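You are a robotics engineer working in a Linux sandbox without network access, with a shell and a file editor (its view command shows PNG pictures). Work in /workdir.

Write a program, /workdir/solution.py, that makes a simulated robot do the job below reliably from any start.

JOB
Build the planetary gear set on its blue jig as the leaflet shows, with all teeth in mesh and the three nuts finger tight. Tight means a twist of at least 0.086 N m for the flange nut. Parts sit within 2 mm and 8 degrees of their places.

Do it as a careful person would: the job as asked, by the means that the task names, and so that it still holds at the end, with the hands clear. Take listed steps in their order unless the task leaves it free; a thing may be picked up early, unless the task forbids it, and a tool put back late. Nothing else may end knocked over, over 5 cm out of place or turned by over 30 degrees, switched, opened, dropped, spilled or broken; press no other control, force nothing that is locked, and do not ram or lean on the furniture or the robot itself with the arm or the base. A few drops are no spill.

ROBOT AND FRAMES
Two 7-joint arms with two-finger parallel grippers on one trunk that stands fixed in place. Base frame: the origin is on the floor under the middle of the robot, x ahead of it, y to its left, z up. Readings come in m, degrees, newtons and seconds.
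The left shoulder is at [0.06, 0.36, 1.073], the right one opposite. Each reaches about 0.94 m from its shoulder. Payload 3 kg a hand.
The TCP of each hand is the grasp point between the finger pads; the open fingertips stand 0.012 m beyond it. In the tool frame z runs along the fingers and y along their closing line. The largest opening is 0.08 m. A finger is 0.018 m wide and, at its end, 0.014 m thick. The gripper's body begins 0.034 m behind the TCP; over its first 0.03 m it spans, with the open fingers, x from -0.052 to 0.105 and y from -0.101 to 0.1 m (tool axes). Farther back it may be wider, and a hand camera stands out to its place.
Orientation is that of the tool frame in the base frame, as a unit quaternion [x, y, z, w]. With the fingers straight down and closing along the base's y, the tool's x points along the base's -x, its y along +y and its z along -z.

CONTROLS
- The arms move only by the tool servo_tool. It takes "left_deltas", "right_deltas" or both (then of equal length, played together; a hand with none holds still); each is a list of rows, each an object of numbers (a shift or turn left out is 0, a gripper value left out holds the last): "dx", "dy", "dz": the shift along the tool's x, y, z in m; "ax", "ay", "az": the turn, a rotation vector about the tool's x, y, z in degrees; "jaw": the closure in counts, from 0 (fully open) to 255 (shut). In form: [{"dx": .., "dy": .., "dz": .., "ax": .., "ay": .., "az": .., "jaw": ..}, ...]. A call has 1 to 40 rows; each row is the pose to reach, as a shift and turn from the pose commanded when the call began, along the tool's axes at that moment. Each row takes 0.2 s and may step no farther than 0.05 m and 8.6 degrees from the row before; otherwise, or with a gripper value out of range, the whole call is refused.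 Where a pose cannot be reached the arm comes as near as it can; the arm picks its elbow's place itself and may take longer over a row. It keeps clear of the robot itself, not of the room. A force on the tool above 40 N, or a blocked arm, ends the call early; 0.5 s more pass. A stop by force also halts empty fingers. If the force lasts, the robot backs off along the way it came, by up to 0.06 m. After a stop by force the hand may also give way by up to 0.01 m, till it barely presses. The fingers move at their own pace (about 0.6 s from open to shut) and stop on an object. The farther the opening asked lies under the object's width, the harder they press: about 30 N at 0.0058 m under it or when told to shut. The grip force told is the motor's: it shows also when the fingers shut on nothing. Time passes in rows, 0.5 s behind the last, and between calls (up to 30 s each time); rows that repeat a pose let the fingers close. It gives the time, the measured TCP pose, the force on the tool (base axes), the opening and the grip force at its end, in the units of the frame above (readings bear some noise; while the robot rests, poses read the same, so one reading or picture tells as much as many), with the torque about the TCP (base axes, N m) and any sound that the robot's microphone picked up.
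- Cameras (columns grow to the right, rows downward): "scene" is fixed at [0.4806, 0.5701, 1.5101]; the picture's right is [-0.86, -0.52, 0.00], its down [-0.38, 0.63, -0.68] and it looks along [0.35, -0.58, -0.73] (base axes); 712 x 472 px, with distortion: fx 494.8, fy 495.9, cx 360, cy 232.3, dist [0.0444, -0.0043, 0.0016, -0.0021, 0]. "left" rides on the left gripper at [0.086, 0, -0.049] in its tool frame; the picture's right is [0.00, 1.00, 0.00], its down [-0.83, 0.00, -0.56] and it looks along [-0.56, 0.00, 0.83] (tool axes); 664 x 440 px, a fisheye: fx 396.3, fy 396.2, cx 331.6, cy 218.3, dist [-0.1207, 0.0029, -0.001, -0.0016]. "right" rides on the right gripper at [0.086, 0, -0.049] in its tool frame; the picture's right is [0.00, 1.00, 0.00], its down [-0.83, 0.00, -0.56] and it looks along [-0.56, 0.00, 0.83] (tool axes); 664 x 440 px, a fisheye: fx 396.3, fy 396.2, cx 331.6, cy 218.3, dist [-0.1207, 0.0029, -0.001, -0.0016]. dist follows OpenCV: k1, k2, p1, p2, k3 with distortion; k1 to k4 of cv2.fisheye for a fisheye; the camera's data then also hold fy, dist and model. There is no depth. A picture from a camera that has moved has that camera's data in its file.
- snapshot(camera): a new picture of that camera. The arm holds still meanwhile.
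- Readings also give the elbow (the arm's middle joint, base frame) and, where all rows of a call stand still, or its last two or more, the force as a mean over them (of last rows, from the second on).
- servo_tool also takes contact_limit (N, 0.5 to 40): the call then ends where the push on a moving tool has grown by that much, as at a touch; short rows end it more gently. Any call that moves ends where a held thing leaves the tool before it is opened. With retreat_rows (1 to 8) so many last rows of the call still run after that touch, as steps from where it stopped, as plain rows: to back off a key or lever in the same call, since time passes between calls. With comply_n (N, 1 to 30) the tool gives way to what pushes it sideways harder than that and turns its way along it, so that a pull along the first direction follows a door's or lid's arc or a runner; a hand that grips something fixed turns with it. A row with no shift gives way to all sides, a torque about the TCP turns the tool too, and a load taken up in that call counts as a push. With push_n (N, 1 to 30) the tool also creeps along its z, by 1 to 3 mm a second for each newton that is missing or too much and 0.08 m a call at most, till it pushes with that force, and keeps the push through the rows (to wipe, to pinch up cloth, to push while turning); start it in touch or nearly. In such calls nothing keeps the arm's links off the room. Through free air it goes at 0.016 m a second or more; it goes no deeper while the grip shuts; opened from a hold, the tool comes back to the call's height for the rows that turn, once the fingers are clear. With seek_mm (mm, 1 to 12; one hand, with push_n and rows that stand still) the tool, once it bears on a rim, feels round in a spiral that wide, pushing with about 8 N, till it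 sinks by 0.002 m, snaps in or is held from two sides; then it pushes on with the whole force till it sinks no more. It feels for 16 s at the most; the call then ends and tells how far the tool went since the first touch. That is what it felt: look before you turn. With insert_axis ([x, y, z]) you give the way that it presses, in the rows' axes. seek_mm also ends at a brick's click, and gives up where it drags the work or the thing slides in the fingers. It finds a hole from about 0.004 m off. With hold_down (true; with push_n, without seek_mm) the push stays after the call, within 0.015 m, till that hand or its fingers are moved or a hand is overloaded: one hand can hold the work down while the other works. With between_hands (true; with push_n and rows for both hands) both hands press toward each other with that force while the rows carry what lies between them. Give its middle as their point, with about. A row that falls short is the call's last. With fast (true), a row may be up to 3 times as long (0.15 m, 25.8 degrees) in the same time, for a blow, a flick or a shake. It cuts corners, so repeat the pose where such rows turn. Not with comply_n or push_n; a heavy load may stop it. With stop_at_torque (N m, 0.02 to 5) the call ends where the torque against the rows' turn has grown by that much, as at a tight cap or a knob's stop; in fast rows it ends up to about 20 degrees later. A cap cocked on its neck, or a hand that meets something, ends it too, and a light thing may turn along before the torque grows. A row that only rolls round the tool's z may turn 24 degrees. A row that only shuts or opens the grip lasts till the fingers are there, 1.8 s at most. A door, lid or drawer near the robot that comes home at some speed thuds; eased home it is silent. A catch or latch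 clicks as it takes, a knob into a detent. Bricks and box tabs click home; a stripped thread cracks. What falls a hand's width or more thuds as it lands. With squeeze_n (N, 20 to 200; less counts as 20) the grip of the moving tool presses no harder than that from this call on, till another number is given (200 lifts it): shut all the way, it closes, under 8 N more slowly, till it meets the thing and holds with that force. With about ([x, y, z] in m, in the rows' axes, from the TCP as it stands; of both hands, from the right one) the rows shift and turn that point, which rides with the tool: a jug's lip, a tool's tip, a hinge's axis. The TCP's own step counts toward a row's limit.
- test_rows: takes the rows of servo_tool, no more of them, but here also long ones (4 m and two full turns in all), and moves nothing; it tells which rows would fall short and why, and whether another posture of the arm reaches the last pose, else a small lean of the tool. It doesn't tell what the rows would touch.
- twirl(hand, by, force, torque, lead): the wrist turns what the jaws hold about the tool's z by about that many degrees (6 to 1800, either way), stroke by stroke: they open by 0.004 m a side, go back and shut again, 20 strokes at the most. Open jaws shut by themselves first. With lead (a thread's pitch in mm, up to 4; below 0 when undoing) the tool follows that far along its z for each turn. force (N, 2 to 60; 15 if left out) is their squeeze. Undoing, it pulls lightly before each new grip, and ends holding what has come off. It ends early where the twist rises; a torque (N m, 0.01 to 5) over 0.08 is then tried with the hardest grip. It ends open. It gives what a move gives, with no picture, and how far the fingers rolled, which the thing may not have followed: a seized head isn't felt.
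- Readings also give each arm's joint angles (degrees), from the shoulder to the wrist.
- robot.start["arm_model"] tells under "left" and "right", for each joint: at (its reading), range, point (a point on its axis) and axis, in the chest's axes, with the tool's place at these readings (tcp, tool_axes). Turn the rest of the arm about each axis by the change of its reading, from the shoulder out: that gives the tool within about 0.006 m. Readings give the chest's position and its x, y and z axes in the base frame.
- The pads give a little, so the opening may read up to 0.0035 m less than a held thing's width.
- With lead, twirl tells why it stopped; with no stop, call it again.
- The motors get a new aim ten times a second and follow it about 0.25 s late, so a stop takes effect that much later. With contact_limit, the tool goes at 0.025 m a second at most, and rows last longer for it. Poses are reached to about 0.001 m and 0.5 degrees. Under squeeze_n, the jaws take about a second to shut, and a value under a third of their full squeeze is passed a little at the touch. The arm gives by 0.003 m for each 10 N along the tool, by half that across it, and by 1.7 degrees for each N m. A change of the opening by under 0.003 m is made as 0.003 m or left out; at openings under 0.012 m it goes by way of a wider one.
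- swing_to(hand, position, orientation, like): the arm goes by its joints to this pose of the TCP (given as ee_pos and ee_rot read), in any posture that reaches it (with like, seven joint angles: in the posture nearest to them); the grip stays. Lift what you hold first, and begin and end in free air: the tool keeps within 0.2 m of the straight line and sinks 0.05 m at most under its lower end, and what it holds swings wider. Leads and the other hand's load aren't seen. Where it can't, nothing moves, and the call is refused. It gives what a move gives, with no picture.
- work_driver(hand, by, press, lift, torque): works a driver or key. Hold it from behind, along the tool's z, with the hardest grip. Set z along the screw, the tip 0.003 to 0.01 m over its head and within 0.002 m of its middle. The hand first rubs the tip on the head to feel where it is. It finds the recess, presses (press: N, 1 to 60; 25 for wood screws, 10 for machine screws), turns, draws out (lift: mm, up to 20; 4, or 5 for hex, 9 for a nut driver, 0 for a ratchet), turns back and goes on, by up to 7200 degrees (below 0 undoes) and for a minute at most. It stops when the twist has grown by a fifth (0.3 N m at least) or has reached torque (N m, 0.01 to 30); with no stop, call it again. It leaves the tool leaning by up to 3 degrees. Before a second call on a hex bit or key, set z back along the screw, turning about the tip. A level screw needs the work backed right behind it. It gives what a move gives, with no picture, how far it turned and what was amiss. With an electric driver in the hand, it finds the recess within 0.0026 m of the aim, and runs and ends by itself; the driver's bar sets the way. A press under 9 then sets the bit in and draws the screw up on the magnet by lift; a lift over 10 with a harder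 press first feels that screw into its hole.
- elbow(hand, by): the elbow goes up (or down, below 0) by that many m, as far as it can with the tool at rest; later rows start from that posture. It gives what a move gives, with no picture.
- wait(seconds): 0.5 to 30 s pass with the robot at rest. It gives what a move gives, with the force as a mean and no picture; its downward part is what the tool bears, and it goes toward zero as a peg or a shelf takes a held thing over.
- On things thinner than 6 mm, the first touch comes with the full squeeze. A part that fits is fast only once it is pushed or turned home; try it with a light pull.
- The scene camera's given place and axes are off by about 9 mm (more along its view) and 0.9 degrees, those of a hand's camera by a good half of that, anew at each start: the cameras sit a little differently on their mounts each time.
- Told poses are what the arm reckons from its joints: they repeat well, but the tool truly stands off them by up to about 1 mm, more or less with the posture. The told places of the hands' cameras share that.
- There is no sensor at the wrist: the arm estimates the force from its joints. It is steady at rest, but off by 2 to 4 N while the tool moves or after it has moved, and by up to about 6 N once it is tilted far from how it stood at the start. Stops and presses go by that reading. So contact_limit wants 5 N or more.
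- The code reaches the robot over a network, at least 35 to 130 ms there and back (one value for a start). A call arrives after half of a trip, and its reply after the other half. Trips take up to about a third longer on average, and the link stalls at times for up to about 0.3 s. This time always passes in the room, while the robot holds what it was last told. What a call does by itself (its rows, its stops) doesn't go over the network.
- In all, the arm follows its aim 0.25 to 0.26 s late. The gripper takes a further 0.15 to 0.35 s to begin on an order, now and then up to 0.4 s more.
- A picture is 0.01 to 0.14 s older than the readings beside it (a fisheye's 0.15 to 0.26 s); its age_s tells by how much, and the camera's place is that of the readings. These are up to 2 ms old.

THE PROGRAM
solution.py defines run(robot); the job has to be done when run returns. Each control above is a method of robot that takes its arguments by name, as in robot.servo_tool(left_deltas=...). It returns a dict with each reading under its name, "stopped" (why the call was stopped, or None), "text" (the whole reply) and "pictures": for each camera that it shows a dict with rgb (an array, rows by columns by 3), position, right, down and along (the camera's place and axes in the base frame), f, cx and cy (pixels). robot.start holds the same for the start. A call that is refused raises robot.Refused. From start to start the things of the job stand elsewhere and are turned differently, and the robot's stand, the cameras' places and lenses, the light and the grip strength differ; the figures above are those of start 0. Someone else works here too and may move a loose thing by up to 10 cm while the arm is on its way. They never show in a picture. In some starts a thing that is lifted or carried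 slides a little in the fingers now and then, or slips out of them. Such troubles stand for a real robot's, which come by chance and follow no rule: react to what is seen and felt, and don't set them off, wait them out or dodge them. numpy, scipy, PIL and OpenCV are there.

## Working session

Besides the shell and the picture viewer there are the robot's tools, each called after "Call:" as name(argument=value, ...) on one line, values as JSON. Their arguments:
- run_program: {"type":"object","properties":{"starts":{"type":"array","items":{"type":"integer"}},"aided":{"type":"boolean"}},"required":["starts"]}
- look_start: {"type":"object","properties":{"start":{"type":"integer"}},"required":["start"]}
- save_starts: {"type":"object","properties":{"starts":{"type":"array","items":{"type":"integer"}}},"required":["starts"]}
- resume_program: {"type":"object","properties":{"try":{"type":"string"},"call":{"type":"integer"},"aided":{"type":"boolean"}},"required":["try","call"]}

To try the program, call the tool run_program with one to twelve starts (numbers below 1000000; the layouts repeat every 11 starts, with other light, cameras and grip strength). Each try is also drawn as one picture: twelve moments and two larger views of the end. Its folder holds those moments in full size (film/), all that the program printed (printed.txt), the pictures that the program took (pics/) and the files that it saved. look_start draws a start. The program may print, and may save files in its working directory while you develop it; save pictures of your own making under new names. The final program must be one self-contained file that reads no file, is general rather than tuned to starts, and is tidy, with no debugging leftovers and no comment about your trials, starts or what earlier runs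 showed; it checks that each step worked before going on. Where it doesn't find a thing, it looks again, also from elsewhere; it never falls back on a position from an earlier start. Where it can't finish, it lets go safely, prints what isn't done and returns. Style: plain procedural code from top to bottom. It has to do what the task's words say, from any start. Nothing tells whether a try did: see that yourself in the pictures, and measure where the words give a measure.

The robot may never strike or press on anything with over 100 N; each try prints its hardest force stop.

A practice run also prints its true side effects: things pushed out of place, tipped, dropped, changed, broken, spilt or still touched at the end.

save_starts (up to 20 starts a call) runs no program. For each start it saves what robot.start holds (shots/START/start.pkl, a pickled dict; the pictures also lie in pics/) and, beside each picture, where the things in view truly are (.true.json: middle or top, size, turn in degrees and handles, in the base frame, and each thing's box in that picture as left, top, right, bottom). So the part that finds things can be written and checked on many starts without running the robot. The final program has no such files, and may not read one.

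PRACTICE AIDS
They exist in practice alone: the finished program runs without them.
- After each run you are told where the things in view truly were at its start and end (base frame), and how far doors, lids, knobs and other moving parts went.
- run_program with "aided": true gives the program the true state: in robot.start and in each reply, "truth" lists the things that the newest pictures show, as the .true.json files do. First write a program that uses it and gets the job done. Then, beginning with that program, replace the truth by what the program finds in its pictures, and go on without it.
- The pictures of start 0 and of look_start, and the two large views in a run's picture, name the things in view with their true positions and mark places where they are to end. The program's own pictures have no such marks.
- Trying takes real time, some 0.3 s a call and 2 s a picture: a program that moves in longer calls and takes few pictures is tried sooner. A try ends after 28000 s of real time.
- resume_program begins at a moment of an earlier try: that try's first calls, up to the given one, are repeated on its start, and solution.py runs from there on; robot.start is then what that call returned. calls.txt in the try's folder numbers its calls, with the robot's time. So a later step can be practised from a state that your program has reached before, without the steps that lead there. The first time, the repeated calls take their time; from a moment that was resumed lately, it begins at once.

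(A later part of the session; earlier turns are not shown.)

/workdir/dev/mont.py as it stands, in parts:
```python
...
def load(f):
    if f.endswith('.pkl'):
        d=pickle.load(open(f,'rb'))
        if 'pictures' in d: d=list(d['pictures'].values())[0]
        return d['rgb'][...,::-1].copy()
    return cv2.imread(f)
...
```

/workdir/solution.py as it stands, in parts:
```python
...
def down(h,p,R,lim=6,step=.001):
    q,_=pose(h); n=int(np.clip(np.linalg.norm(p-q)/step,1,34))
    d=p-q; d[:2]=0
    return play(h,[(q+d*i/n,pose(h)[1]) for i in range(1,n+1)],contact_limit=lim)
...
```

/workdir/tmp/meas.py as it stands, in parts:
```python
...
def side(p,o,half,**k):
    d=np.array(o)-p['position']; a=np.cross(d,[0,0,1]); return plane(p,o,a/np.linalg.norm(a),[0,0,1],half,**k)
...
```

View /workdir/tmp/a.png

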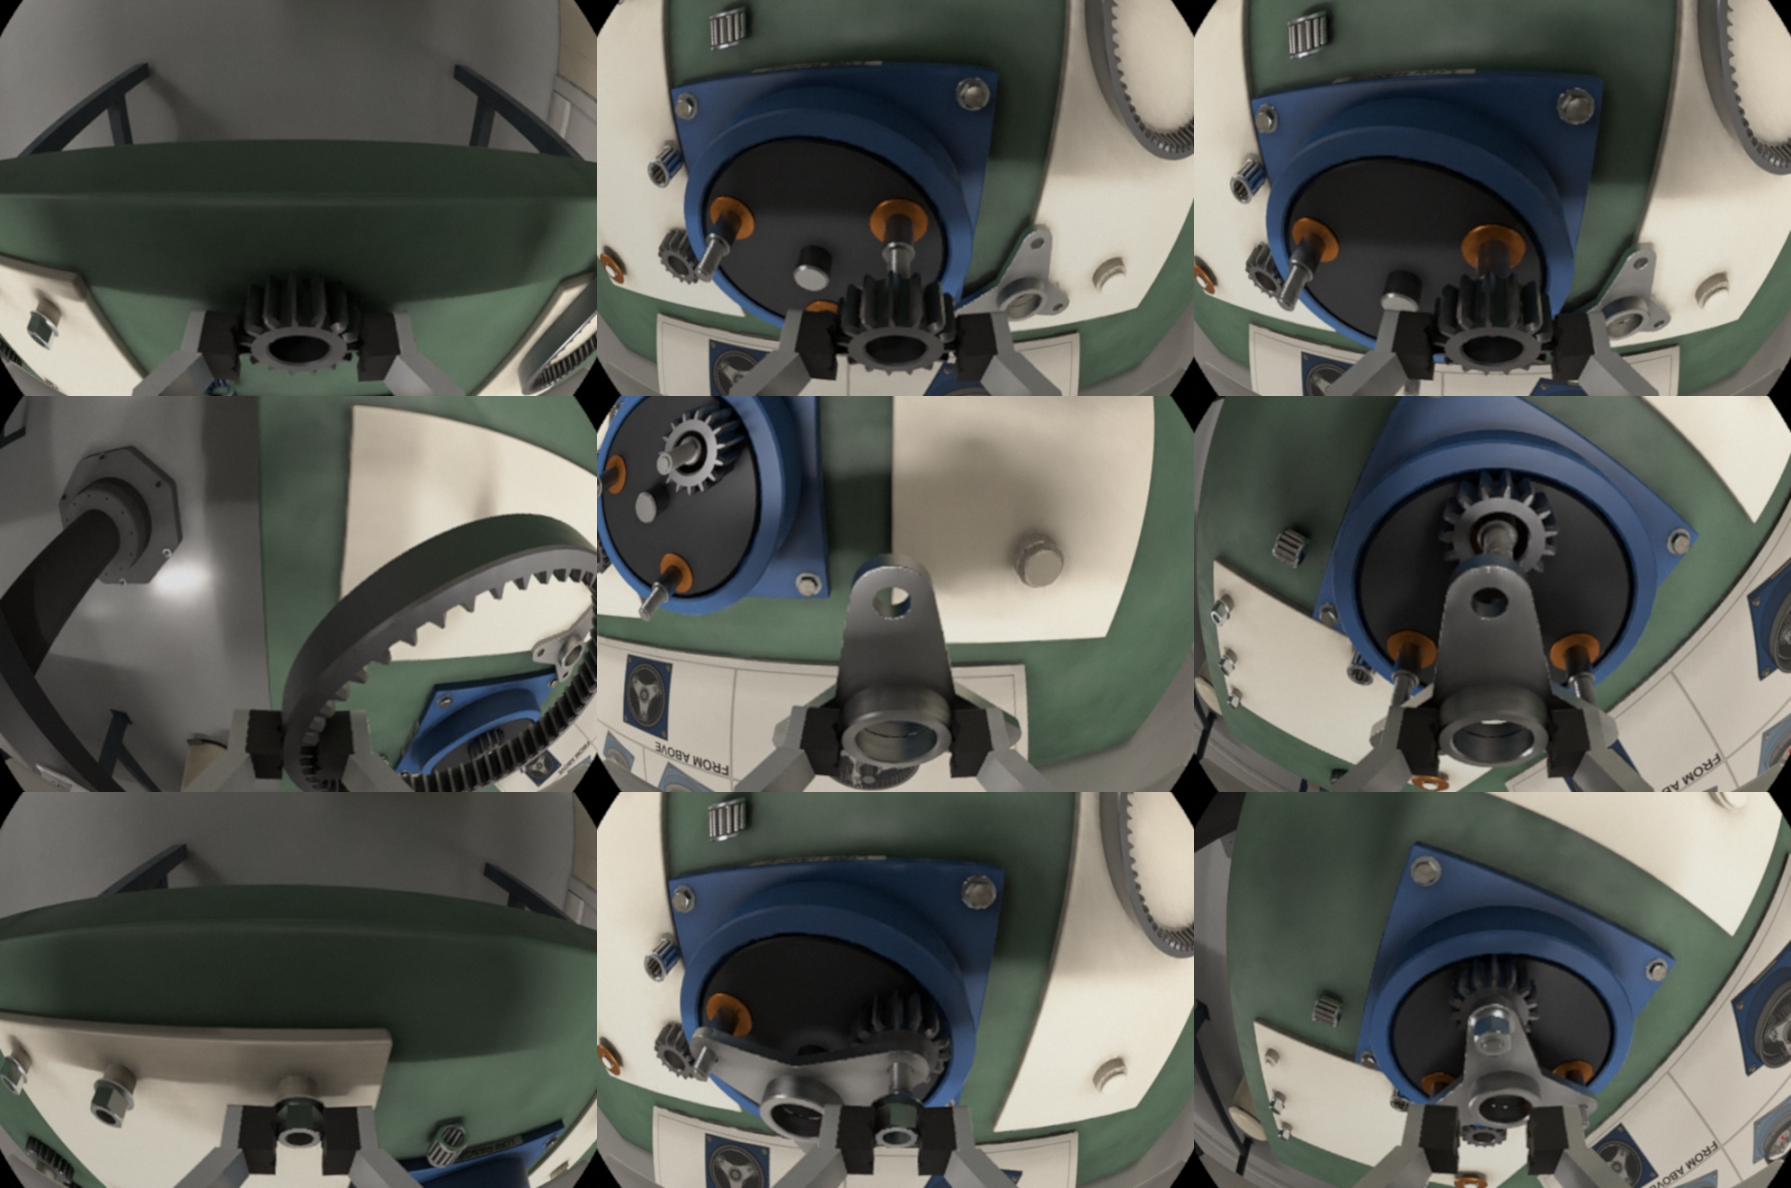

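```bash
cd /workdir; df -h . | tail -1
cat > src/10_base.py <<'E'
"""Build the planetary gear set on its jig, in the order of the leaflet.

Lengths are in metres and angles in degrees. Poses are 4 x 4 matrices in the base
frame. A part's frame lies in the middle of its underside, with z along its axis.
The jig's frame lies in the middle of the plane that the gears rest on.
"""
from functools import lru_cache
from types import SimpleNamespace

import cv2
import numpy as np
from scipy import ndimage
from scipy.optimize import least_squares
from scipy.spatial.transform import Rotation

MM = 0.001
UP = np.array([0.0, 0.0, 1.0])
HANDS = ("left", "right")
SIDE = {"left": 1, "right": -1}
SHOULDER = {hand: np.array([0.06, 0.36 * SIDE[hand], 1.073]) for hand in HANDS}
FULL_GAP = 0.08
FINGERTIP = 12.3 * MM

# The jig; heights count from the plane that the gears rest on.
TABLE = -40 * MM
PIN_CIRCLE = 43.875 * MM
PIN_TOP = 37 * MM
PIN_SHOULDER = 18.5 * MM
POST_TOP = 13 * MM
BOARD_THICKNESS = 8 * MM

world = SimpleNamespace()


class Setback(Exception):
    """A step did not work out."""


# ---------------------------------------------------------------- geometry

def turn(vector):
    return Rotation.from_rotvec(vector, degrees=True).as_matrix()


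def turn_vector(rotation):
    return Rotation.from_matrix(rotation).as_rotvec(degrees=True)


def spin(angle):
    return turn([0, 0, angle])


def heading(vector):
    return np.degrees(np.arctan2(vector[..., 1], vector[..., 0]))


def wrap(angle, period=360):
    return (angle + period / 2) % period - period / 2


def norm(vectors):
    return np.linalg.norm(vectors, axis=-1)


def unit(vectors):
    return vectors / (norm(vectors)[..., None] + 1e-12)


def swing(start, end):
    """The shortest turn from one direction to another, as a rotation vector."""
    axis = np.cross(start, end)
    return unit(axis) * np.degrees(np.arctan2(norm(axis), np.sum(start * end, -1)))[..., None]


def frame(position=(0, 0, 0), rotation=np.eye(3)):
    pose = np.eye(4)
    pose[:3, :3], pose[:3, 3] = rotation, position
    return pose


def inverse(pose):
    return np.linalg.inv(pose)


def transform(pose, points):
    return np.asarray(points) @ pose[:3, :3].T + pose[:3, 3]


def shifted(pose, offset):
    return frame(offset) @ pose


def raised(pose, height):
    return shifted(pose, UP * height)


def nudged(pose, step):
    """The pose after a shift (mm) and a turn, both along its own axes."""
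    return pose @ frame(np.asarray(step[:3]) * MM, turn(step[3:]))


def lean(pose):
    """How far a part is from upright."""
    return norm(swing(UP, pose[:3, 2]))


def pointing_down(yaw, tilt=0.0):
    """A tool orientation: fingers down, then tilted about their closing line."""
    return spin(yaw) @ turn([0, tilt + 180, 0])


def circle(radius, height=0.0, count=48, middle=(0, 0)):
    angles = np.linspace(0, 2 * np.pi, count, endpoint=False)
    return np.c_[middle[0] + radius * np.cos(angles), middle[1] + radius * np.sin(angles),
                 np.full(count, height)]


E
cat > src/20_motion.py <<'E'
# ---------------------------------------------------------------- moving

def call(control, **arguments):
    """Use a control of the robot and keep its readings."""
    try:
        reply = getattr(world.robot, control)(**arguments)
    except world.robot.Refused as refusal:
        raise Setback(f"{control} was refused: {refusal}")
    world.readings.update(reply)
    return reply


def tool(hand):
    rotation = Rotation.from_quat(world.readings[hand + "_ee_rot"]).as_matrix()
    return frame(world.readings[hand + "_ee_pos"], rotation)


def finger_gap(hand):
    return world.readings[hand + "_finger_gap"]


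def jaw_counts(gap):
    return float(np.clip(255 * (1 - gap / FULL_GAP), 0, 255))


def outward(hand, point):
    """The heading from an arm's shoulder to a point."""
    return heading(point - SHOULDER[hand])


def nearer_hand(point):
    return min(HANDS, key=lambda hand: norm(point - SHOULDER[hand]))


def wrist_roll(hand, poses):
    """Split tool orientations into the roll from the wrist's mid range and a lean."""
    leaning = swing(-UP, poses[..., :3, 2])
    level = turn(-leaning) @ poses[..., :3, :3]
    middle = outward(hand, poses[..., :3, 3]) - 45 * SIDE[hand]
    return wrap(heading(-level[..., 0]) - middle), leaning


def spare_reach(hand, poses):
    """How much farther the arm could stretch at these tool poses; below 0 it can't get there."""
    upper_arm, forearm, wrist_offset, hand_length = 0.3266, 0.3928, 0.088, 0.207
    axis = poses[..., :3, 2]
    flange = poses[..., :3, 3] - hand_length * axis - SHOULDER[hand]
    across = flange - np.sum(flange * axis, -1)[..., None] * axis
    wrist = flange - wrist_offset * unit(across)
    length = norm(wrist)
    corner = np.arccos(np.clip((forearm ** 2 + length ** 2 - upper_arm ** 2) / (2 * forearm * length), -1, 1))
    forearm_slope = np.degrees(corner - np.arcsin(wrist[..., 2] / length)) + 12
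    tilt = np.degrees(np.arctan2(np.sum(axis[..., :2] * unit(wrist[..., :2]), -1), -axis[..., 2]))
    within_limits = (90 - forearm_slope - tilt > -26) & (abs(wrist_roll(hand, poses)[0]) < 158)
    return np.where(within_limits & (length > 0.3), 0.714 - length, -1.0)


def servo(hand, poses, gap=None, **options):
    """Play tool poses as the rows of one call."""
    back = inverse(tool(hand))
    rows = []
    for pose in poses:
        delta = back @ pose
        values = np.r_[delta[:3, 3], turn_vector(delta[:3, :3])]
        rows.append(dict(zip(("dx", "dy", "dz", "ax", "ay", "az"), values.tolist())))
        if gap is not None:
            rows[-1]["jaw"] = jaw_counts(gap)
    return call("servo_tool", **{hand + "_deltas": rows}, **options)


def straight_path(hand, start, end, step=0.04):
    """Poses along a straight line, with the wrist rolling the way its joint allows."""
    (roll0, lean0), (roll1, lean1) = wrist_roll(hand, start), wrist_roll(hand, end)
    yaw0 = roll0 + outward(hand, start[:3, 3]) - 45 * SIDE[hand]
    yaw1 = roll1 + outward(hand, end[:3, 3]) - 45 * SIDE[hand]
    way = end[:3, 3] - start[:3, 3]
    count = int(np.ceil(max(norm(way) / step, np.hypot(yaw1 - yaw0, norm(lean1 - lean0)) / 7, 1)))
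    return [frame(start[:3, 3] + way * t,
                  turn(lean0 + (lean1 - lean0) * t) @ pointing_down(yaw0 + (yaw1 - yaw0) * t))
            for t in np.arange(1, count + 1) / count]


def move(hand, pose, gap=None, step=0.04, rest=0):
    """Go straight to a pose through free air, then stand still for `rest` rows."""
    path = straight_path(hand, tool(hand), pose, step)
    for first in range(0, len(path), 22):
        rows = path[first:first + 22] + [pose] * rest * (first + 22 >= len(path))
        reply = servo(hand, rows, gap)
        error = inverse(rows[-1]) @ tool(hand)
        if norm(error[:3, 3]) > 8 * MM or norm(turn_vector(error[:3, :3])) > 4:
            raise Setback(f"the {hand} hand was held up: {reply['stopped'] or 'out of reach'}")


def settle(hand, pose, tolerance=0.3 * MM, tries=5):
    """Work off the small error that joint friction leaves after a move."""
    for _ in range(tries):
        now = tool(hand)
        offset = pose[:3, 3] - now[:3, 3]
        twist = turn_vector(pose[:3, :3] @ now[:3, :3].T)
        if norm(offset * [1, 1, 0.5]) < tolerance and norm(twist) < 0.6:
            return
        servo(hand, [frame(now[:3, 3] + 0.7 * offset, turn(0.7 * twist) @ now[:3, :3])] * 2)


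def feel(hand, offset, limit=6, step=1.0 * MM):
    """Shift the tool slowly and tell whether it touched something on the way."""
    count = int(np.clip(np.ceil(norm(offset) / step), 1, 38))
    start = tool(hand)
    rows = [shifted(start, offset * (index + 1) / count) for index in range(count)]
    return bool(servo(hand, rows, contact_limit=limit)["stopped"])


def set_gap(hand, gap):
    servo(hand, [tool(hand)] * 2, gap)


def travel_height():
    return world.jig[2, 3] + 0.11


def rise(hand):
    """Go straight up until the hand is above everything on the table."""
    missing = travel_height() - tool(hand)[2, 3]
    if missing > 5 * MM:
        move(hand, raised(tool(hand), missing), step=0.025)


def park(hand):
    """Take an arm back to its own side."""
    pose = frame([0.45, 0.42 * SIDE[hand], travel_height() + 0.12], pointing_down(0))
    if norm(tool(hand)[:3, 3] - pose[:3, 3]) > 0.02:
        rise(hand)
        move(hand, pose)


def travel(hand, pose, gap=None, rest=2):
    """Go to a pose over the top of the things on the table, with the other arm out of the way."""
    park(HANDS[1 - HANDS.index(hand)])
    rise(hand)
    if pose[2, 3] < travel_height() - 5 * MM:
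        move(hand, raised(pose, travel_height() - pose[2, 3]), gap)
    move(hand, pose, gap, rest=rest)


E
cat > src/30_camera.py <<'E'
# ---------------------------------------------------------------- pictures

def make_view(name, picture):
    """A picture with its camera's data and, for a hand camera, the state of that hand."""
    left, _, right = np.linalg.svd(np.c_[picture["right"], picture["down"], picture["along"]])
    rgb = picture["rgb"].astype(np.float32)
    view = SimpleNamespace(name=name, lens=picture, told=frame(picture["position"], left @ right),
                           colour=cv2.GaussianBlur(rgb, (0, 0), 1.0), tool=None, gap=None)
    if name in HANDS:
        view.tool, view.gap = tool(name), finger_gap(name)
    return view


def look(name):
    return make_view(name, call("snapshot", camera=name)["pictures"][name])


def camera(view):
    return view.told @ world.mount[view.name]


def project(view, points):
    """Pixels (column, row) of points given in the base frame."""
    local = transform(inverse(camera(view)), points)
    x, y, z = local[..., 0], local[..., 1], local[..., 2]
    lens, k = view.lens, view.lens["dist"]
    if lens["model"] == "fisheye":
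        radius = np.hypot(x, y) + 1e-12
        angle = np.minimum(np.arctan2(radius, z), 1.45)
        square = angle ** 2
        scale = angle * (1 + square * (k[0] + square * (k[1] + square * (k[2] + square * k[3])))) / radius
        u, v = x * scale, y * scale
    else:
        x, y = np.clip([x, y] / np.maximum(z, 1e-3), -1.5, 1.5)
        square = x ** 2 + y ** 2
        scale = 1 + square * (k[0] + square * (k[1] + square * k[4]))
        u = x * scale + 2 * k[2] * x * y + k[3] * (square + 2 * x * x)
        v = y * scale + 2 * k[3] * x * y + k[2] * (square + 2 * y * y)
    return np.stack([lens["cx"] + lens["f"] * u, lens["cy"] + lens["fy"] * v], -1)


def sample(image, pixels):
    """Image values at a 2D array of pixels; 0 outside the image."""
    return cv2.remap(image, pixels.astype(np.float32), None, cv2.INTER_LINEAR)


def warmth(colour):
    """Above 0 for bronze, below 0 for blue."""
    return (colour[..., 0] - colour[..., 2]) / (colour.sum(-1) + 30)


def level_grid(pose, half_x, half_y, cell):
    x, y = np.meshgrid(np.arange(-half_x, half_x + cell / 2, cell),
                       np.arange(-half_y, half_y + cell / 2, cell), indexing="ij")
    return transform(pose, np.stack([x, y, np.zeros_like(x)], -1))


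def ring_mean(image, inner, outer, cell):
    """The mean of an image over a ring round each of its cells."""
    count = int(outer / cell)
    radius = np.hypot(*np.mgrid[-count:count + 1, -count:count + 1]) * cell
    kernel = ((radius >= inner) & (radius <= outer)).astype(np.float32)
    return cv2.filter2D(image.astype(np.float32), -1, kernel / kernel.sum(), borderType=cv2.BORDER_CONSTANT)


def viewpoint(hand, target, height, roll=0.0, slant=34.0):
    """A tool pose, `height` over a target, whose camera sees the target at `slant` from the vertical.

    With no roll the camera looks away from the shoulder. Out of reach, the pose is drawn back.
    """
    yaw = outward(hand, target) + roll
    ahead = 0.086 - (height + 0.049) * np.tan(np.radians(slant))
    pose = frame(target + UP * height + spin(yaw)[:, 0] * ahead, pointing_down(yaw))
    for _ in range(60):
        if spare_reach(hand, pose) > 4 * MM or norm((pose[:3, 3] - SHOULDER[hand])[:2]) < 0.6:
            break
        pose = shifted(pose, -5 * MM * spin(yaw - roll)[:, 0])
    return pose


def spot_jig(views, around, half_size, heights, cell):
    """The middle of the likeliest blue ring with a dark inside, and how well it matches."""
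    best = (-1.0, None)
    for height in heights:
        grid = level_grid(frame([around[0], around[1], height]), half_size, half_size, cell)
        score = 0
        for view in views:
            colour = sample(view.colour, project(view, grid))
            blue = warmth(colour) < -0.08
            score = score + ring_mean(blue, 0.061, 0.072, cell) - ring_mean(blue, 0, 0.056, cell)
            score = score - ring_mean(blue, 0.13, 0.14, cell)
        index = np.unravel_index(score.argmax(), score.shape)
        best = max(best, (score[index], grid[index]), key=lambda entry: entry[0])
    return best


def pin_heading(views, middle):
    """The heading of one of the pins, from the bronze washers round their feet."""
    score = np.zeros(120)
    rings = middle + circle(PIN_CIRCLE, count=360)[:, None] + circle(9.5 * MM, count=16)
    for view in views:
        bronze = warmth(sample(view.colour, project(view, rings))) > 0.18
        score += bronze.mean(1).reshape(3, 120).sum(0)
    return float(ndimage.gaussian_filter1d(score, 4, mode="wrap").argmax())


E
cat > dev/hook.py <<'E'


# ---- development hooks
import pickle as _pk, time as _tm
_dev = SimpleNamespace(f=None, t0=_tm.time(), views=[], truth={})
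np.set_printoptions(suppress=True, precision=1, linewidth=200)
def log(*a):
    if _dev.f is None: _dev.f = open('log.txt', 'w', buffering=1)
    print('%4.0f/%4.0f' % (world.readings.get('clock', 0), _tm.time() - _dev.t0), *a, file=_dev.f)
_look = look
def look(name):
    v = _look(name); v.index = len(_dev.views); v.truth = world.readings.get('truth')
    _dev.views.append(dict(name=name, tool=v.tool, gap=v.gap, truth=v.truth, mount=dict(world.mount), jig=getattr(world, 'jig', None), clock=world.readings.get('clock')))
    _pk.dump(_dev.views, open('views.pkl', 'wb'))
    return v
E
cat > dev/collect.py <<'E'
def run(robot):
    world.robot, world.readings = robot, dict(robot.start)
    world.mount = {n: np.eye(4) for n in HANDS + ('scene',)}
    views = [make_view(n, p) for n, p in robot.start['pictures'].items()]
    s, c = spot_jig(views, (0.65, 0), 0.6, np.arange(0.6, 0.95, 0.01), 0.005)
    world.jig = frame(c); log(s, c * 1000)
    hand = nearer_hand(c); views = []
    for roll, h in ((0, .16), (-70, .11), (70, .11), (0, .11)):
        travel(hand, viewpoint(hand, c, h, roll), rest=3); views.append(look(hand))
    s, c = spot_jig(views, c, 0.16, c[2] + np.arange(-.03, .03, .002), 0.002)
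    yaw = wrap(pin_heading(views, c), 120); world.jig = frame(c, spin(yaw)); log(s, c * 1000, yaw)
    for hand in HANDS:
        if hand == 'right':
            for roll, h in ((0, .16), (-50, .11), (50, .11), (0, .11)):
                travel(hand, viewpoint(hand, c, h, roll), rest=3); views.append(look(hand))
        for i, v in enumerate((.08, .23, .38)):
            for u in (-.15, 0, .14)[::(-1) ** i]:
                travel(hand, viewpoint(hand, transform(world.jig, [u, v * SIDE[hand], TABLE]), .16, 0, 28), rest=2); look(hand)
E
cat src/[123]*.py dev/hook.py dev/collect.py > solution.py
cat > tmp/t.py <<'E'
import pickle,time,sys; sys.path.insert(0,'.')
from solution import *
for s in range(11):
    d=pickle.load(open(f'shots/{s}/start.pkl','rb')); world.readings=d; world.mount = {n: np.eye(4) for n in HANDS + ('scene',)}
    t=time.time(); sc,c=spot_jig([make_view(n,p) for n,p in d['pictures'].items()],(0.65,0),.6,np.arange(0.6,0.95,0.01),.005); print(s,round(sc,2),c*1000,round(time.time()-t,1))
E
python3 tmp/t.py
```

```text
/dev/vda        252G  1.6G   80G   2% /
0 1.69 [750.  75. 780.] 1.6
1 2.61 [760.  15. 770.] 1.5
2 2.03 [760. 120. 770.] 1.6
3 2.47 [765.  15. 770.] 1.6
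4 1.68 [755.   5. 770.] 1.5
5 2.36 [750.  20. 780.] 1.5
6 2.47 [760. 180. 770.] 1.4
7 2.13 [760.  15. 780.] 1.5
8 1.63 [740.  15. 770.] 1.4
9 2.09 [770. 110. 770.] 1.5
10 2.25 [755. 160. 780.] 1.5
```

Call:
run_program(starts=[11,12,13,14,15,16,17,18,19,20,21], aided=true)

```text
start 11: the program ran to its end; ended at 74 s after 55 calls; force stops 0; side effects: none; picture: runs/007_start11/film.png
truly, at the start (base frame, m): bronze thrust washer middle [0.825, -0.164, 0.759], turned -89.0 degrees; needle bearing middle [0.655, 0.025, 0.749], turned 90.0 degrees; planet gear middle [0.792, -0.042, 0.757], turned -41.0 degrees; needle bearing middle [0.722, -0.026, 0.757], turned 132.0 degrees; planet gear middle [0.593, 0.063, 0.749], turned 160.0 degrees; needle bearing middle [0.772, -0.183, 0.757], turned -25.0 degrees; planet gear middle [0.848, -0.296, 0.749], turned 58.0 degrees; sun gear middle [0.762, -0.277, 0.769], turned 130.0 degrees; ring gear middle [0.638, 0.256, 0.757], turned 12.0 degrees; three-armed plate middle [0.823, 0.174, 0.758], turned -149.0 degrees; flange nut middle [0.605, -0.049, 0.763], turned -89.0 degrees; flange nut middle [0.606, -0.115, 0.763], turned -89.0 degrees; flange nut middle [0.607, -0.181, 0.763], turned -89.0 degrees; parts board middle [0.735, 0.26, 0.751], turned -90.0 degrees; parts board middle [0.726, -0.113, 0.751], turned -89.0 degrees
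truly, at the end (base frame, m): bronze thrust washer middle [0.825, -0.164, 0.759], turned -89.0 degrees; planet gear middle [0.792, -0.042, 0.757], turned -41.0 degrees; needle bearing middle [0.722, -0.026, 0.757], turned 132.0 degrees; needle bearing middle [0.772, -0.183, 0.757], turned -25.0 degrees; planet gear middle [0.848, -0.296, 0.749], turned 58.0 degrees; sun gear middle [0.762, -0.277, 0.769], turned 130.0 degrees; ring gear middle [0.638, 0.256, 0.757], turned 12.0 degrees; three-armed plate middle [0.823, 0.174, 0.758], turned -149.0 degrees; parts board middle [0.726, -0.113, 0.751], turned -89.0 degrees; leaflet middle [0.996, 0.065, 0.873], turned -90.0 degrees; parts board middle [0.735, 0.26, 0.751], turned -90.0 degrees

start 12: the program ran to its end; ended at 69 s after 54 calls; force stops 0; side effects: none; picture: runs/007_start12/film.png
truly, at the start (base frame, m): bronze thrust washer middle [0.833, -0.247, 0.759], turned -90.0 degrees; needle bearing middle [0.853, -0.111, 0.757], turned 21.0 degrees; planet gear middle [0.698, -0.365, 0.749], turned 98.0 degrees; needle bearing middle [0.811, 0.09, 0.759], turned -78.0 degrees; planet gear middle [0.606, 0.037, 0.749], turned -130.0 degrees; needle bearing middle [0.633, -0.062, 0.749], turned -20.0 degrees; planet gear middle [0.787, -0.347, 0.749], turned 142.0 degrees; sun gear middle [0.949, -0.316, 0.769], turned -28.0 degrees; ring gear middle [0.626, 0.196, 0.757], turned 84.0 degrees; three-armed plate middle [0.768, 0.306, 0.756], turned 96.0 degrees; flange nut middle [0.615, -0.129, 0.763], turned -90.0 degrees; flange nut middle [0.615, -0.195, 0.763], turned -90.0 degrees; flange nut middle [0.615, -0.261, 0.763], turned -90.0 degrees; parts board middle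 [0.735, 0.222, 0.751], turned -91.0 degrees; parts board middle [0.735, -0.195, 0.751], turned -90.0 degrees
truly, at the end (base frame, m): bronze thrust washer middle [0.833, -0.247, 0.759], turned -90.0 degrees; needle bearing middle [0.853, -0.111, 0.757], turned 21.0 degrees; planet gear middle [0.698, -0.365, 0.749], turned 98.0 degrees; needle bearing middle [0.811, 0.09, 0.759], turned -78.0 degrees; planet gear middle [0.606, 0.037, 0.749], turned -130.0 degrees; needle bearing middle [0.633, -0.062, 0.749], turned -20.0 degrees; planet gear middle [0.787, -0.347, 0.749], turned 142.0 degrees; sun gear middle [0.949, -0.316, 0.769], turned -28.0 degrees; ring gear middle [0.626, 0.196, 0.757], turned 84.0 degrees; three-armed plate middle [0.768, 0.306, 0.756], turned 96.0 degrees; flange nut middle [0.615, -0.129, 0.763], turned -90.0 degrees; flange nut middle [0.615, -0.195, 0.763], turned -90.0 degrees; flange nut middle [0.615, -0.261, 0.763], turned -90.0 degrees; parts board middle [0.735, -0.195, 0.751], turned -90.0 degrees; leaflet middle [0.994, -0.021, 0.873], turned -90.0 degrees; parts board middle [0.735, 0.222, 0.751], turned -91.0 degrees

start 13: the program ran to its end; ended at 71 s after 54 calls; force stops 0; side effects: none; picture: runs/007_start13/film.png
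truly, at the start (base frame, m): bronze thrust washer middle [0.833, -0.147, 0.759], turned -90.0 degrees; needle bearing middle [0.593, 0.098, 0.749], turned -20.0 degrees; planet gear middle [0.734, -0.224, 0.749], turned 87.0 degrees; needle bearing middle [0.56, -0.169, 0.749], turned 134.0 degrees; planet gear middle [0.613, 0.04, 0.749], turned 81.0 degrees; needle bearing middle [0.728, -0.014, 0.757], turned 173.0 degrees; planet gear middle [0.735, -0.126, 0.757], turned -18.0 degrees; sun gear middle [0.65, 0.118, 0.774], turned -76.0 degrees; ring gear middle [0.619, 0.422, 0.755], turned 143.0 degrees; three-armed plate middle [0.801, 0.355, 0.766], turned -89.0 degrees; flange nut middle [0.615, -0.029, 0.763], turned -90.0 degrees; flange nut middle [0.615, -0.095, 0.763], turned -90.0 degrees; flange nut middle [0.615, -0.161, 0.763], turned -90.0 degrees; parts board middle [0.714, 0.354, 0.751], turned -89.0 degrees; parts board middle [0.735, -0.095, 0.751], turned -90.0 degrees
truly, at the end (base frame, m): bronze thrust washer middle [0.833, -0.147, 0.759], turned -90.0 degrees; needle bearing middle [0.593, 0.098, 0.749], turned -20.0 degrees; planet gear middle [0.734, -0.224, 0.749], turned 87.0 degrees; needle bearing middle [0.56, -0.169, 0.749], turned 134.0 degrees; planet gear middle [0.613, 0.04, 0.749], turned 81.0 degrees; needle bearing middle [0.728, -0.014, 0.757], turned 173.0 degrees; planet gear middle [0.735, -0.126, 0.757], turned -18.0 degrees; sun gear middle [0.65, 0.118, 0.774], turned -76.0 degrees; ring gear middle [0.619, 0.422, 0.755], turned 143.0 degrees; three-armed plate middle [0.801, 0.355, 0.766], turned -89.0 degrees; flange nut middle [0.615, -0.029, 0.763], turned -90.0 degrees; flange nut middle [0.615, -0.095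, 0.763], turned -90.0 degrees; flange nut middle [0.615, -0.161, 0.763], turned -90.0 degrees; parts board middle [0.735, -0.095, 0.751], turned -90.0 degrees; parts board middle [0.714, 0.354, 0.751], turned -89.0 degrees; leaflet middle [0.996, 0.115, 0.873], turned -90.0 degrees

start 14: the program ran to its end; ended at 74 s after 54 calls; force stops 0; side effects: none; picture: runs/007_start14/film.png
truly, at the start (base frame, m): bronze thrust washer middle [0.819, -0.252, 0.759], turned -90.0 degrees; needle bearing middle [0.576, 0.013, 0.749], turned -55.0 degrees; planet gear middle [0.631, 0.073, 0.749], turned 173.0 degrees; needle bearing middle [0.644, -0.333, 0.749], turned -27.0 degrees; planet gear middle [0.6, -0.042, 0.749], turned 150.0 degrees; needle bearing middle [0.853, -0.085, 0.749], turned 151.0 degrees; planet gear middle [0.703, -0.35, 0.749], turned -114.0 degrees; sun gear middle [0.74, -0.155, 0.777], turned -130.0 degrees; ring gear middle [0.631, 0.275, 0.755], turned 41.0 degrees; three-armed plate middle [0.792, 0.269, 0.756], turned 84.0 degrees; flange nut middle [0.602, -0.132, 0.763], turned -90.0 degrees; flange nut middle [0.602, -0.198, 0.763], turned -90.0 degrees; flange nut middle [0.601, -0.264, 0.763], turned -90.0 degrees; parts board middle [0.722, -0.199, 0.751], turned -90.0 degrees
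truly, at the end (base frame, m): bronze thrust washer middle [0.819, -0.252, 0.759], turned -90.0 degrees; needle bearing middle [0.576, 0.013, 0.749], turned -55.0 degrees; planet gear middle [0.631, 0.073, 0.749], turned 173.0 degrees; needle bearing middle [0.644, -0.333, 0.749], turned -27.0 degrees; planet gear middle [0.6, -0.042, 0.749], turned 150.0 degrees; needle bearing middle [0.853, -0.085, 0.749], turned 151.0 degrees; planet gear middle [0.703, -0.35, 0.749], turned -114.0 degrees; sun gear middle [0.74, -0.155, 0.777], turned -130.0 degrees; ring gear middle [0.631, 0.275, 0.755], turned 41.0 degrees; three-armed plate middle [0.792, 0.269, 0.756], turned 84.0 degrees; flange nut middle [0.602, -0.132, 0.763], turned -90.0 degrees; flange nut middle [0.602, -0.198, 0.763], turned -90.0 degrees; flange nut middle [0.601, -0.264, 0.763], turned -90.0 degrees; parts board middle [0.722, -0.199, 0.751], turned -90.0 degrees; leaflet middle [0.995, 0.018, 0.873], turned -90.0 degrees; parts board middle [0.725, 0.202, 0.751], turned -90.0 degrees

start 15: the program ran to its end; ended at 69 s after 54 calls; force stops 0; side effects: none; picture: runs/007_start15/film.png
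truly, at the start (base frame, m): bronze thrust washer middle [0.833, -0.247, 0.759], turned -90.0 degrees; needle bearing middle [0.869, 0.074, 0.749], turned 158.0 degrees; planet gear middle [0.623, -0.021, 0.749], turned -126.0 degrees; needle bearing middle [0.628, 0.054, 0.749], turned -80.0 degrees; planet gear middle [0.679, -0.142, 0.757], turned 60.0 degrees; needle bearing middle [0.815, -0.332, 0.749], turned -76.0 degrees; planet gear middle [0.745, -0.229, 0.757], turned 44.0 degrees; sun gear middle [0.93, -0.305, 0.769], turned 22.0 degrees; ring gear middle [0.61, 0.164, 0.755], turned 83.0 degrees; three-armed plate middle [0.803, 0.289, 0.756], turned -107.0 degrees; flange nut middle [0.615, -0.129, 0.763], turned -90.0 degrees; flange nut middle [0.615, -0.195, 0.763], turned -90.0 degrees; flange nut middle [0.615, -0.261, 0.763], turned -90.0 degrees; parts board middle [0.727, 0.231, 0.751], turned -91.0 degrees; parts board middle [0.735, -0.195, 0.751], turned -90.0 degrees
truly, at the end (base frame, m): bronze thrust washer middle [0.833, -0.247, 0.759], turned -90.0 degrees; needle bearing middle [0.869, 0.074, 0.749], turned 158.0 degrees; planet gear middle [0.623, -0.021, 0.749], turned -126.0 degrees; needle bearing middle [0.628, 0.054, 0.749], turned -80.0 degrees; planet gear middle [0.679, -0.142, 0.757], turned 60.0 degrees; needle bearing middle [0.815, -0.332, 0.749], turned -76.0 degrees; planet gear middle [0.745, -0.229, 0.757], turned 44.0 degrees; sun gear middle [0.93, -0.305, 0.769], turned 22.0 degrees; ring gear middle [0.61, 0.164, 0.755], turned 83.0 degrees; three-armed plate middle [0.803, 0.289, 0.756], turned -107.0 degrees; flange nut middle [0.615, -0.129, 0.763], turned -90.0 degrees; flange nut middle [0.615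, -0.195, 0.763], turned -90.0 degrees; flange nut middle [0.615, -0.261, 0.763], turned -90.0 degrees; parts board middle [0.735, -0.195, 0.751], turned -90.0 degrees; leaflet middle [0.996, 0.015, 0.873], turned -90.0 degrees; parts board middle [0.727, 0.231, 0.751], turned -91.0 degrees

start 16: the program ran to its end; ended at 71 s after 54 calls; force stops 0; side effects: none; picture: runs/007_start16/film.png
truly, at the start (base frame, m): bronze thrust washer middle [0.833, -0.247, 0.759], turned -90.0 degrees; needle bearing middle [0.66, 0.018, 0.749], turned -90.0 degrees; planet gear middle [0.567, -0.173, 0.749], turned 14.0 degrees; needle bearing middle [0.603, 0.065, 0.749], turned 46.0 degrees; planet gear middle [0.763, -0.362, 0.749], turned -131.0 degrees; needle bearing middle [0.671, -0.082, 0.749], turned 68.0 degrees; planet gear middle [0.606, 0.0, 0.749], turned 51.0 degrees; sun gear middle [0.68, -0.266, 0.777], turned -120.0 degrees; ring gear middle [0.643, 0.289, 0.755], turned -110.0 degrees; three-armed plate middle [0.813, 0.28, 0.756], turned -45.0 degrees; flange nut middle [0.615, -0.129, 0.763], turned -90.0 degrees; flange nut middle [0.615, -0.195, 0.763], turned -90.0 degrees; flange nut middle [0.615, -0.261, 0.763], turned -90.0 degrees; parts board middle [0.735, -0.195, 0.751], turned -90.0 degrees; parts board middle [0.73, 0.206, 0.751], turned -92.0 degrees
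truly, at the end (base frame, m): bronze thrust washer middle [0.833, -0.247, 0.759], turned -90.0 degrees; needle bearing middle [0.66, 0.018, 0.749], turned -90.0 degrees; planet gear middle [0.567, -0.173, 0.749], turned 14.0 degrees; needle bearing middle [0.603, 0.065, 0.749], turned 46.0 degrees; planet gear middle [0.763, -0.362, 0.749], turned -131.0 degrees; needle bearing middle [0.671, -0.082, 0.749], turned 68.0 degrees; planet gear middle [0.606, 0.0, 0.749], turned 51.0 degrees; sun gear middle [0.68, -0.266, 0.777], turned -120.0 degrees; ring gear middle [0.643, 0.289, 0.755], turned -110.0 degrees; three-armed plate middle [0.813, 0.28, 0.756], turned -45.0 degrees; flange nut middle [0.615, -0.129, 0.763], turned -90.0 degrees; flange nut middle [0.615, -0.195, 0.763], turned -90.0 degrees; flange nut middle [0.615, -0.261, 0.763], turned -90.0 degrees; parts board middle [0.735, -0.195, 0.751], turned -90.0 degrees; parts board middle [0.73, 0.206, 0.751], turned -92.0 degrees

start 17: the program ran to its end; ended at 70 s after 54 calls; force stops 0; side effects: none; picture: runs/007_start17/film.png
truly, at the start (base frame, m): bronze thrust washer middle [0.626, -0.057, 0.759], turned -135.0 degrees; needle bearing middle [0.384, 0.037, 0.749], turned -63.0 degrees; planet gear middle [0.68, 0.091, 0.757], turned 32.0 degrees; needle bearing middle [0.788, 0.049, 0.749], turned -37.0 degrees; planet gear middle [0.472, -0.043, 0.749], turned 25.0 degrees; needle bearing middle [0.683, 0.151, 0.759], turned 135.0 degrees; planet gear middle [0.629, 0.043, 0.757], turned 107.0 degrees; sun gear middle [0.723, -0.166, 0.769], turned 42.0 degrees; ring gear middle [0.896, 0.448, 0.757], turned 112.0 degrees; three-armed plate middle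 [0.665, 0.289, 0.748], turned -117.0 degrees; flange nut middle [0.556, 0.181, 0.763], turned -135.0 degrees; flange nut middle [0.509, 0.134, 0.763], turned -135.0 degrees; flange nut middle [0.462, 0.088, 0.763], turned -135.0 degrees; parts board middle [0.594, 0.049, 0.751], turned -135.0 degrees
truly, at the end (base frame, m): bronze thrust washer middle [0.626, -0.057, 0.759], turned -135.0 degrees; needle bearing middle [0.384, 0.037, 0.749], turned -63.0 degrees; planet gear middle [0.68, 0.091, 0.757], turned 32.0 degrees; needle bearing middle [0.788, 0.049, 0.749], turned -37.0 degrees; planet gear middle [0.472, -0.043, 0.749], turned 25.0 degrees; needle bearing middle [0.683, 0.151, 0.759], turned 135.0 degrees; planet gear middle [0.629, 0.043, 0.757], turned 107.0 degrees; sun gear middle [0.723, -0.166, 0.769], turned 42.0 degrees; ring gear middle [0.896, 0.448, 0.757], turned 112.0 degrees; three-armed plate middle [0.665, 0.289, 0.748], turned -117.0 degrees; flange nut middle [0.556, 0.181, 0.763], turned -135.0 degrees; flange nut middle [0.509, 0.134, 0.763], turned -135.0 degrees; flange nut middle [0.462, 0.088, 0.763], turned -135.0 degrees; parts board middle [0.594, 0.049, 0.751], turned -135.0 degrees; leaflet middle [0.927, 0.014, 0.873], turned -135.0 degrees

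start 18: the program ran to its end; ended at 71 s after 54 calls; force stops 0; side effects: none; picture: runs/007_start18/film.png
truly, at the start (base frame, m): bronze thrust washer middle [0.833, -0.247, 0.759], turned -90.0 degrees; needle bearing middle [0.565, -0.156, 0.749], turned 5.0 degrees; planet gear middle [0.81, -0.384, 0.749], turned -59.0 degrees; needle bearing middle [0.629, -0.05, 0.749], turned -159.0 degrees; planet gear middle [0.617, 0.022, 0.749], turned 126.0 degrees; needle bearing middle [0.754, -0.196, 0.757], turned 45.0 degrees; planet gear middle [0.732, -0.301, 0.754], turned -10.0 degrees; sun gear middle [0.935, -0.283, 0.769], turned 53.0 degrees; ring gear middle [0.614, 0.261, 0.757], turned -48.0 degrees; three-armed plate middle [0.855, 0.328, 0.754], turned 3.0 degrees; flange nut middle [0.615, -0.129, 0.763], turned -90.0 degrees; flange nut middle [0.615, -0.195, 0.763], turned -90.0 degrees; flange nut middle [0.615, -0.261, 0.763], turned -90.0 degrees
truly, at the end (base frame, m): bronze thrust washer middle [0.833, -0.247, 0.759], turned -90.0 degrees; needle bearing middle [0.565, -0.156, 0.749], turned 5.0 degrees; planet gear middle [0.81, -0.384, 0.749], turned -59.0 degrees; needle bearing middle [0.629, -0.05, 0.749], turned -159.0 degrees; planet gear middle [0.617, 0.022, 0.749], turned 126.0 degrees; needle bearing middle [0.754, -0.196, 0.757], turned 45.0 degrees; planet gear middle [0.732, -0.301, 0.754], turned -10.0 degrees; sun gear middle [0.935, -0.283, 0.769], turned 53.0 degrees; ring gear middle [0.614, 0.261, 0.757], turned -48.0 degrees; three-armed plate middle [0.855, 0.328, 0.754], turned 3.0 degrees; flange nut middle [0.615, -0.129, 0.763], turned -90.0 degrees; flange nut middle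 [0.615, -0.195, 0.763], turned -90.0 degrees; flange nut middle [0.615, -0.261, 0.763], turned -90.0 degrees; parts board middle [0.735, -0.195, 0.751], turned -90.0 degrees; leaflet middle [0.997, 0.025, 0.873], turned -91.0 degrees; parts board middle [0.725, 0.237, 0.751], turned -88.0 degrees

start 19: the program ran to its end; ended at 70 s after 54 calls; force stops 0; side effects: none; picture: runs/007_start19/film.png
truly, at the start (base frame, m): bronze thrust washer middle [0.829, -0.251, 0.759], turned -89.0 degrees; needle bearing middle [0.77, -0.203, 0.757], turned 174.0 degrees; planet gear middle [0.623, 0.073, 0.749], turned -134.0 degrees; needle bearing middle [0.572, 0.011, 0.749], turned 80.0 degrees; planet gear middle [0.606, -0.045, 0.749], turned 39.0 degrees; needle bearing middle [0.725, -0.161, 0.757], turned -105.0 degrees; planet gear middle [0.923, -0.271, 0.749], turned 170.0 degrees; sun gear middle [0.718, -0.09, 0.774], turned -90.0 degrees; ring gear middle [0.638, 0.261, 0.756], turned -92.0 degrees; three-armed plate middle [0.829, 0.287, 0.756], turned 81.0 degrees; flange nut middle [0.609, -0.137, 0.763], turned -89.0 degrees; flange nut middle [0.61, -0.203, 0.763], turned -89.0 degrees; flange nut middle [0.611, -0.269, 0.763], turned -89.0 degrees; parts board middle [0.735, 0.21, 0.751], turned -90.0 degrees; parts board middle [0.73, -0.201, 0.751], turned -89.0 degrees
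truly, at the end (base frame, m): bronze thrust washer middle [0.829, -0.251, 0.759], turned -89.0 degrees; needle bearing middle [0.77, -0.203, 0.757], turned 174.0 degrees; planet gear middle [0.623, 0.073, 0.749], turned -134.0 degrees; needle bearing middle [0.572, 0.011, 0.749], turned 80.0 degrees; planet gear middle [0.606, -0.045, 0.749], turned 39.0 degrees; needle bearing middle [0.725, -0.161, 0.757], turned -105.0 degrees; planet gear middle [0.923, -0.271, 0.749], turned 170.0 degrees; sun gear middle [0.718, -0.09, 0.774], turned -90.0 degrees; ring gear middle [0.638, 0.261, 0.756], turned -92.0 degrees; three-armed plate middle [0.829, 0.287, 0.756], turned 81.0 degrees; flange nut middle [0.609, -0.137, 0.763], turned -89.0 degrees; flange nut middle [0.61, -0.203, 0.763], turned -89.0 degrees; flange nut middle [0.611, -0.269, 0.763], turned -89.0 degrees; parts board middle [0.73, -0.201, 0.751], turned -89.0 degrees; leaflet middle [0.996, 0.015, 0.873], turned -90.0 degrees; parts board middle [0.735, 0.21, 0.751], turned -90.0 degrees

start 20: the program ran to its end; ended at 69 s after 55 calls; force stops 0; side effects: none; picture: runs/007_start20/film.png
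truly, at the start (base frame, m): bronze thrust washer middle [0.817, -0.139, 0.759], turned -88.0 degrees; needle bearing middle [0.871, 0.175, 0.749], turned 66.0 degrees; planet gear middle [0.862, -0.231, 0.749], turned -161.0 degrees; needle bearing middle [0.781, 0.206, 0.749], turned 180.0 degrees; planet gear middle [0.648, -0.118, 0.757], turned 87.0 degrees; needle bearing middle [0.866, 0.137, 0.749], turned -91.0 degrees; planet gear middle [0.683, -0.245, 0.749], turned 27.0 degrees; sun gear middle [0.761, -0.057, 0.777], turned 86.0 degrees; ring gear middle [0.622, 0.337, 0.757], turned -46.0 degrees; three-armed plate middle [0.626, 0.107, 0.752], turned 23.0 degrees; flange nut middle [0.594, -0.03, 0.763], turned -88.0 degrees; flange nut middle [0.597, -0.095, 0.763], turned -88.0 degrees; flange nut middle [0.6, -0.161, 0.763], turned -88.0 degrees; parts board middle [0.717, -0.091, 0.751], turned -88.0 degrees; parts board middle [0.734, 0.335, 0.751], turned -95.0 degrees
truly, at the end (base frame, m): bronze thrust washer middle [0.817, -0.139, 0.759], turned -88.0 degrees; needle bearing middle [0.871, 0.175, 0.749], turned 66.0 degrees; planet gear middle [0.862, -0.231, 0.749], turned -161.0 degrees; needle bearing middle [0.781, 0.206, 0.749], turned 180.0 degrees; planet gear middle [0.648, -0.118, 0.757], turned 87.0 degrees; needle bearing middle [0.866, 0.137, 0.749], turned -91.0 degrees; planet gear middle [0.683, -0.245, 0.749], turned 27.0 degrees; sun gear middle [0.761, -0.057, 0.777], turned 86.0 degrees; ring gear middle [0.622, 0.337, 0.757], turned -46.0 degrees; three-armed plate middle [0.626, 0.107, 0.752], turned 23.0 degrees; flange nut middle [0.594, -0.03, 0.763], turned -88.0 degrees; parts board middle [0.717, -0.091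, 0.751], turned -88.0 degrees; parts board middle [0.734, 0.335, 0.751], turned -95.0 degrees; leaflet middle [1.0, 0.121, 0.873], turned -90.0 degrees

start 21: the program ran to its end; ended at 71 s after 54 calls; force stops 0; side effects: none; picture: runs/007_start21/film.png
truly, at the start (base frame, m): bronze thrust washer middle [0.81, -0.065, 0.759], turned -88.0 degrees; needle bearing middle [0.728, -0.006, 0.757], turned -166.0 degrees; planet gear middle [0.627, 0.137, 0.749], turned 91.0 degrees; needle bearing middle [0.589, 0.234, 0.749], turned 69.0 degrees; planet gear middle [0.657, 0.226, 0.749], turned 81.0 degrees; needle bearing middle [0.674, -0.049, 0.757], turned 90.0 degrees; planet gear middle [0.729, -0.108, 0.757], turned 87.0 degrees; sun gear middle [0.698, -0.218, 0.769], turned 68.0 degrees; ring gear middle [0.665, 0.454, 0.756], turned -102.0 degrees; three-armed plate middle [0.822, 0.4, 0.756], turned -18.0 degrees; flange nut middle [0.588, 0.045, 0.763], turned -88.0 degrees; flange nut middle [0.59, -0.021, 0.763], turned -88.0 degrees; flange nut middle [0.593, -0.087, 0.763], turned -88.0 degrees; parts board middle [0.722, 0.356, 0.751], turned -95.0 degrees; parts board middle [0.71, -0.017, 0.751], turned -88.0 degrees
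truly, at the end (base frame, m): bronze thrust washer middle [0.81, -0.065, 0.759], turned -88.0 degrees; needle bearing middle [0.728, -0.006, 0.757], turned -166.0 degrees; planet gear middle [0.627, 0.137, 0.749], turned 91.0 degrees; needle bearing middle [0.589, 0.234, 0.749], turned 69.0 degrees; planet gear middle [0.657, 0.226, 0.749], turned 81.0 degrees; needle bearing middle [0.674, -0.049, 0.757], turned 90.0 degrees; planet gear middle [0.729, -0.108, 0.757], turned 87.0 degrees; sun gear middle [0.698, -0.218, 0.769], turned 68.0 degrees; ring gear middle [0.665, 0.454, 0.756], turned -102.0 degrees; three-armed plate middle [0.822, 0.4, 0.756], turned -18.0 degrees; flange nut middle [0.588, 0.045, 0.763], turned -88.0 degrees; flange nut middle [0.59, -0.021, 0.763], turned -88.0 degrees; flange nut middle [0.593, -0.087, 0.763], turned -88.0 degrees; parts board middle [0.71, -0.017, 0.751], turned -88.0 degrees; parts board middle [0.722, 0.356, 0.751], turned -95.0 degrees; leaflet middle [0.996, 0.165, 0.873], turned -90.0 degrees
```

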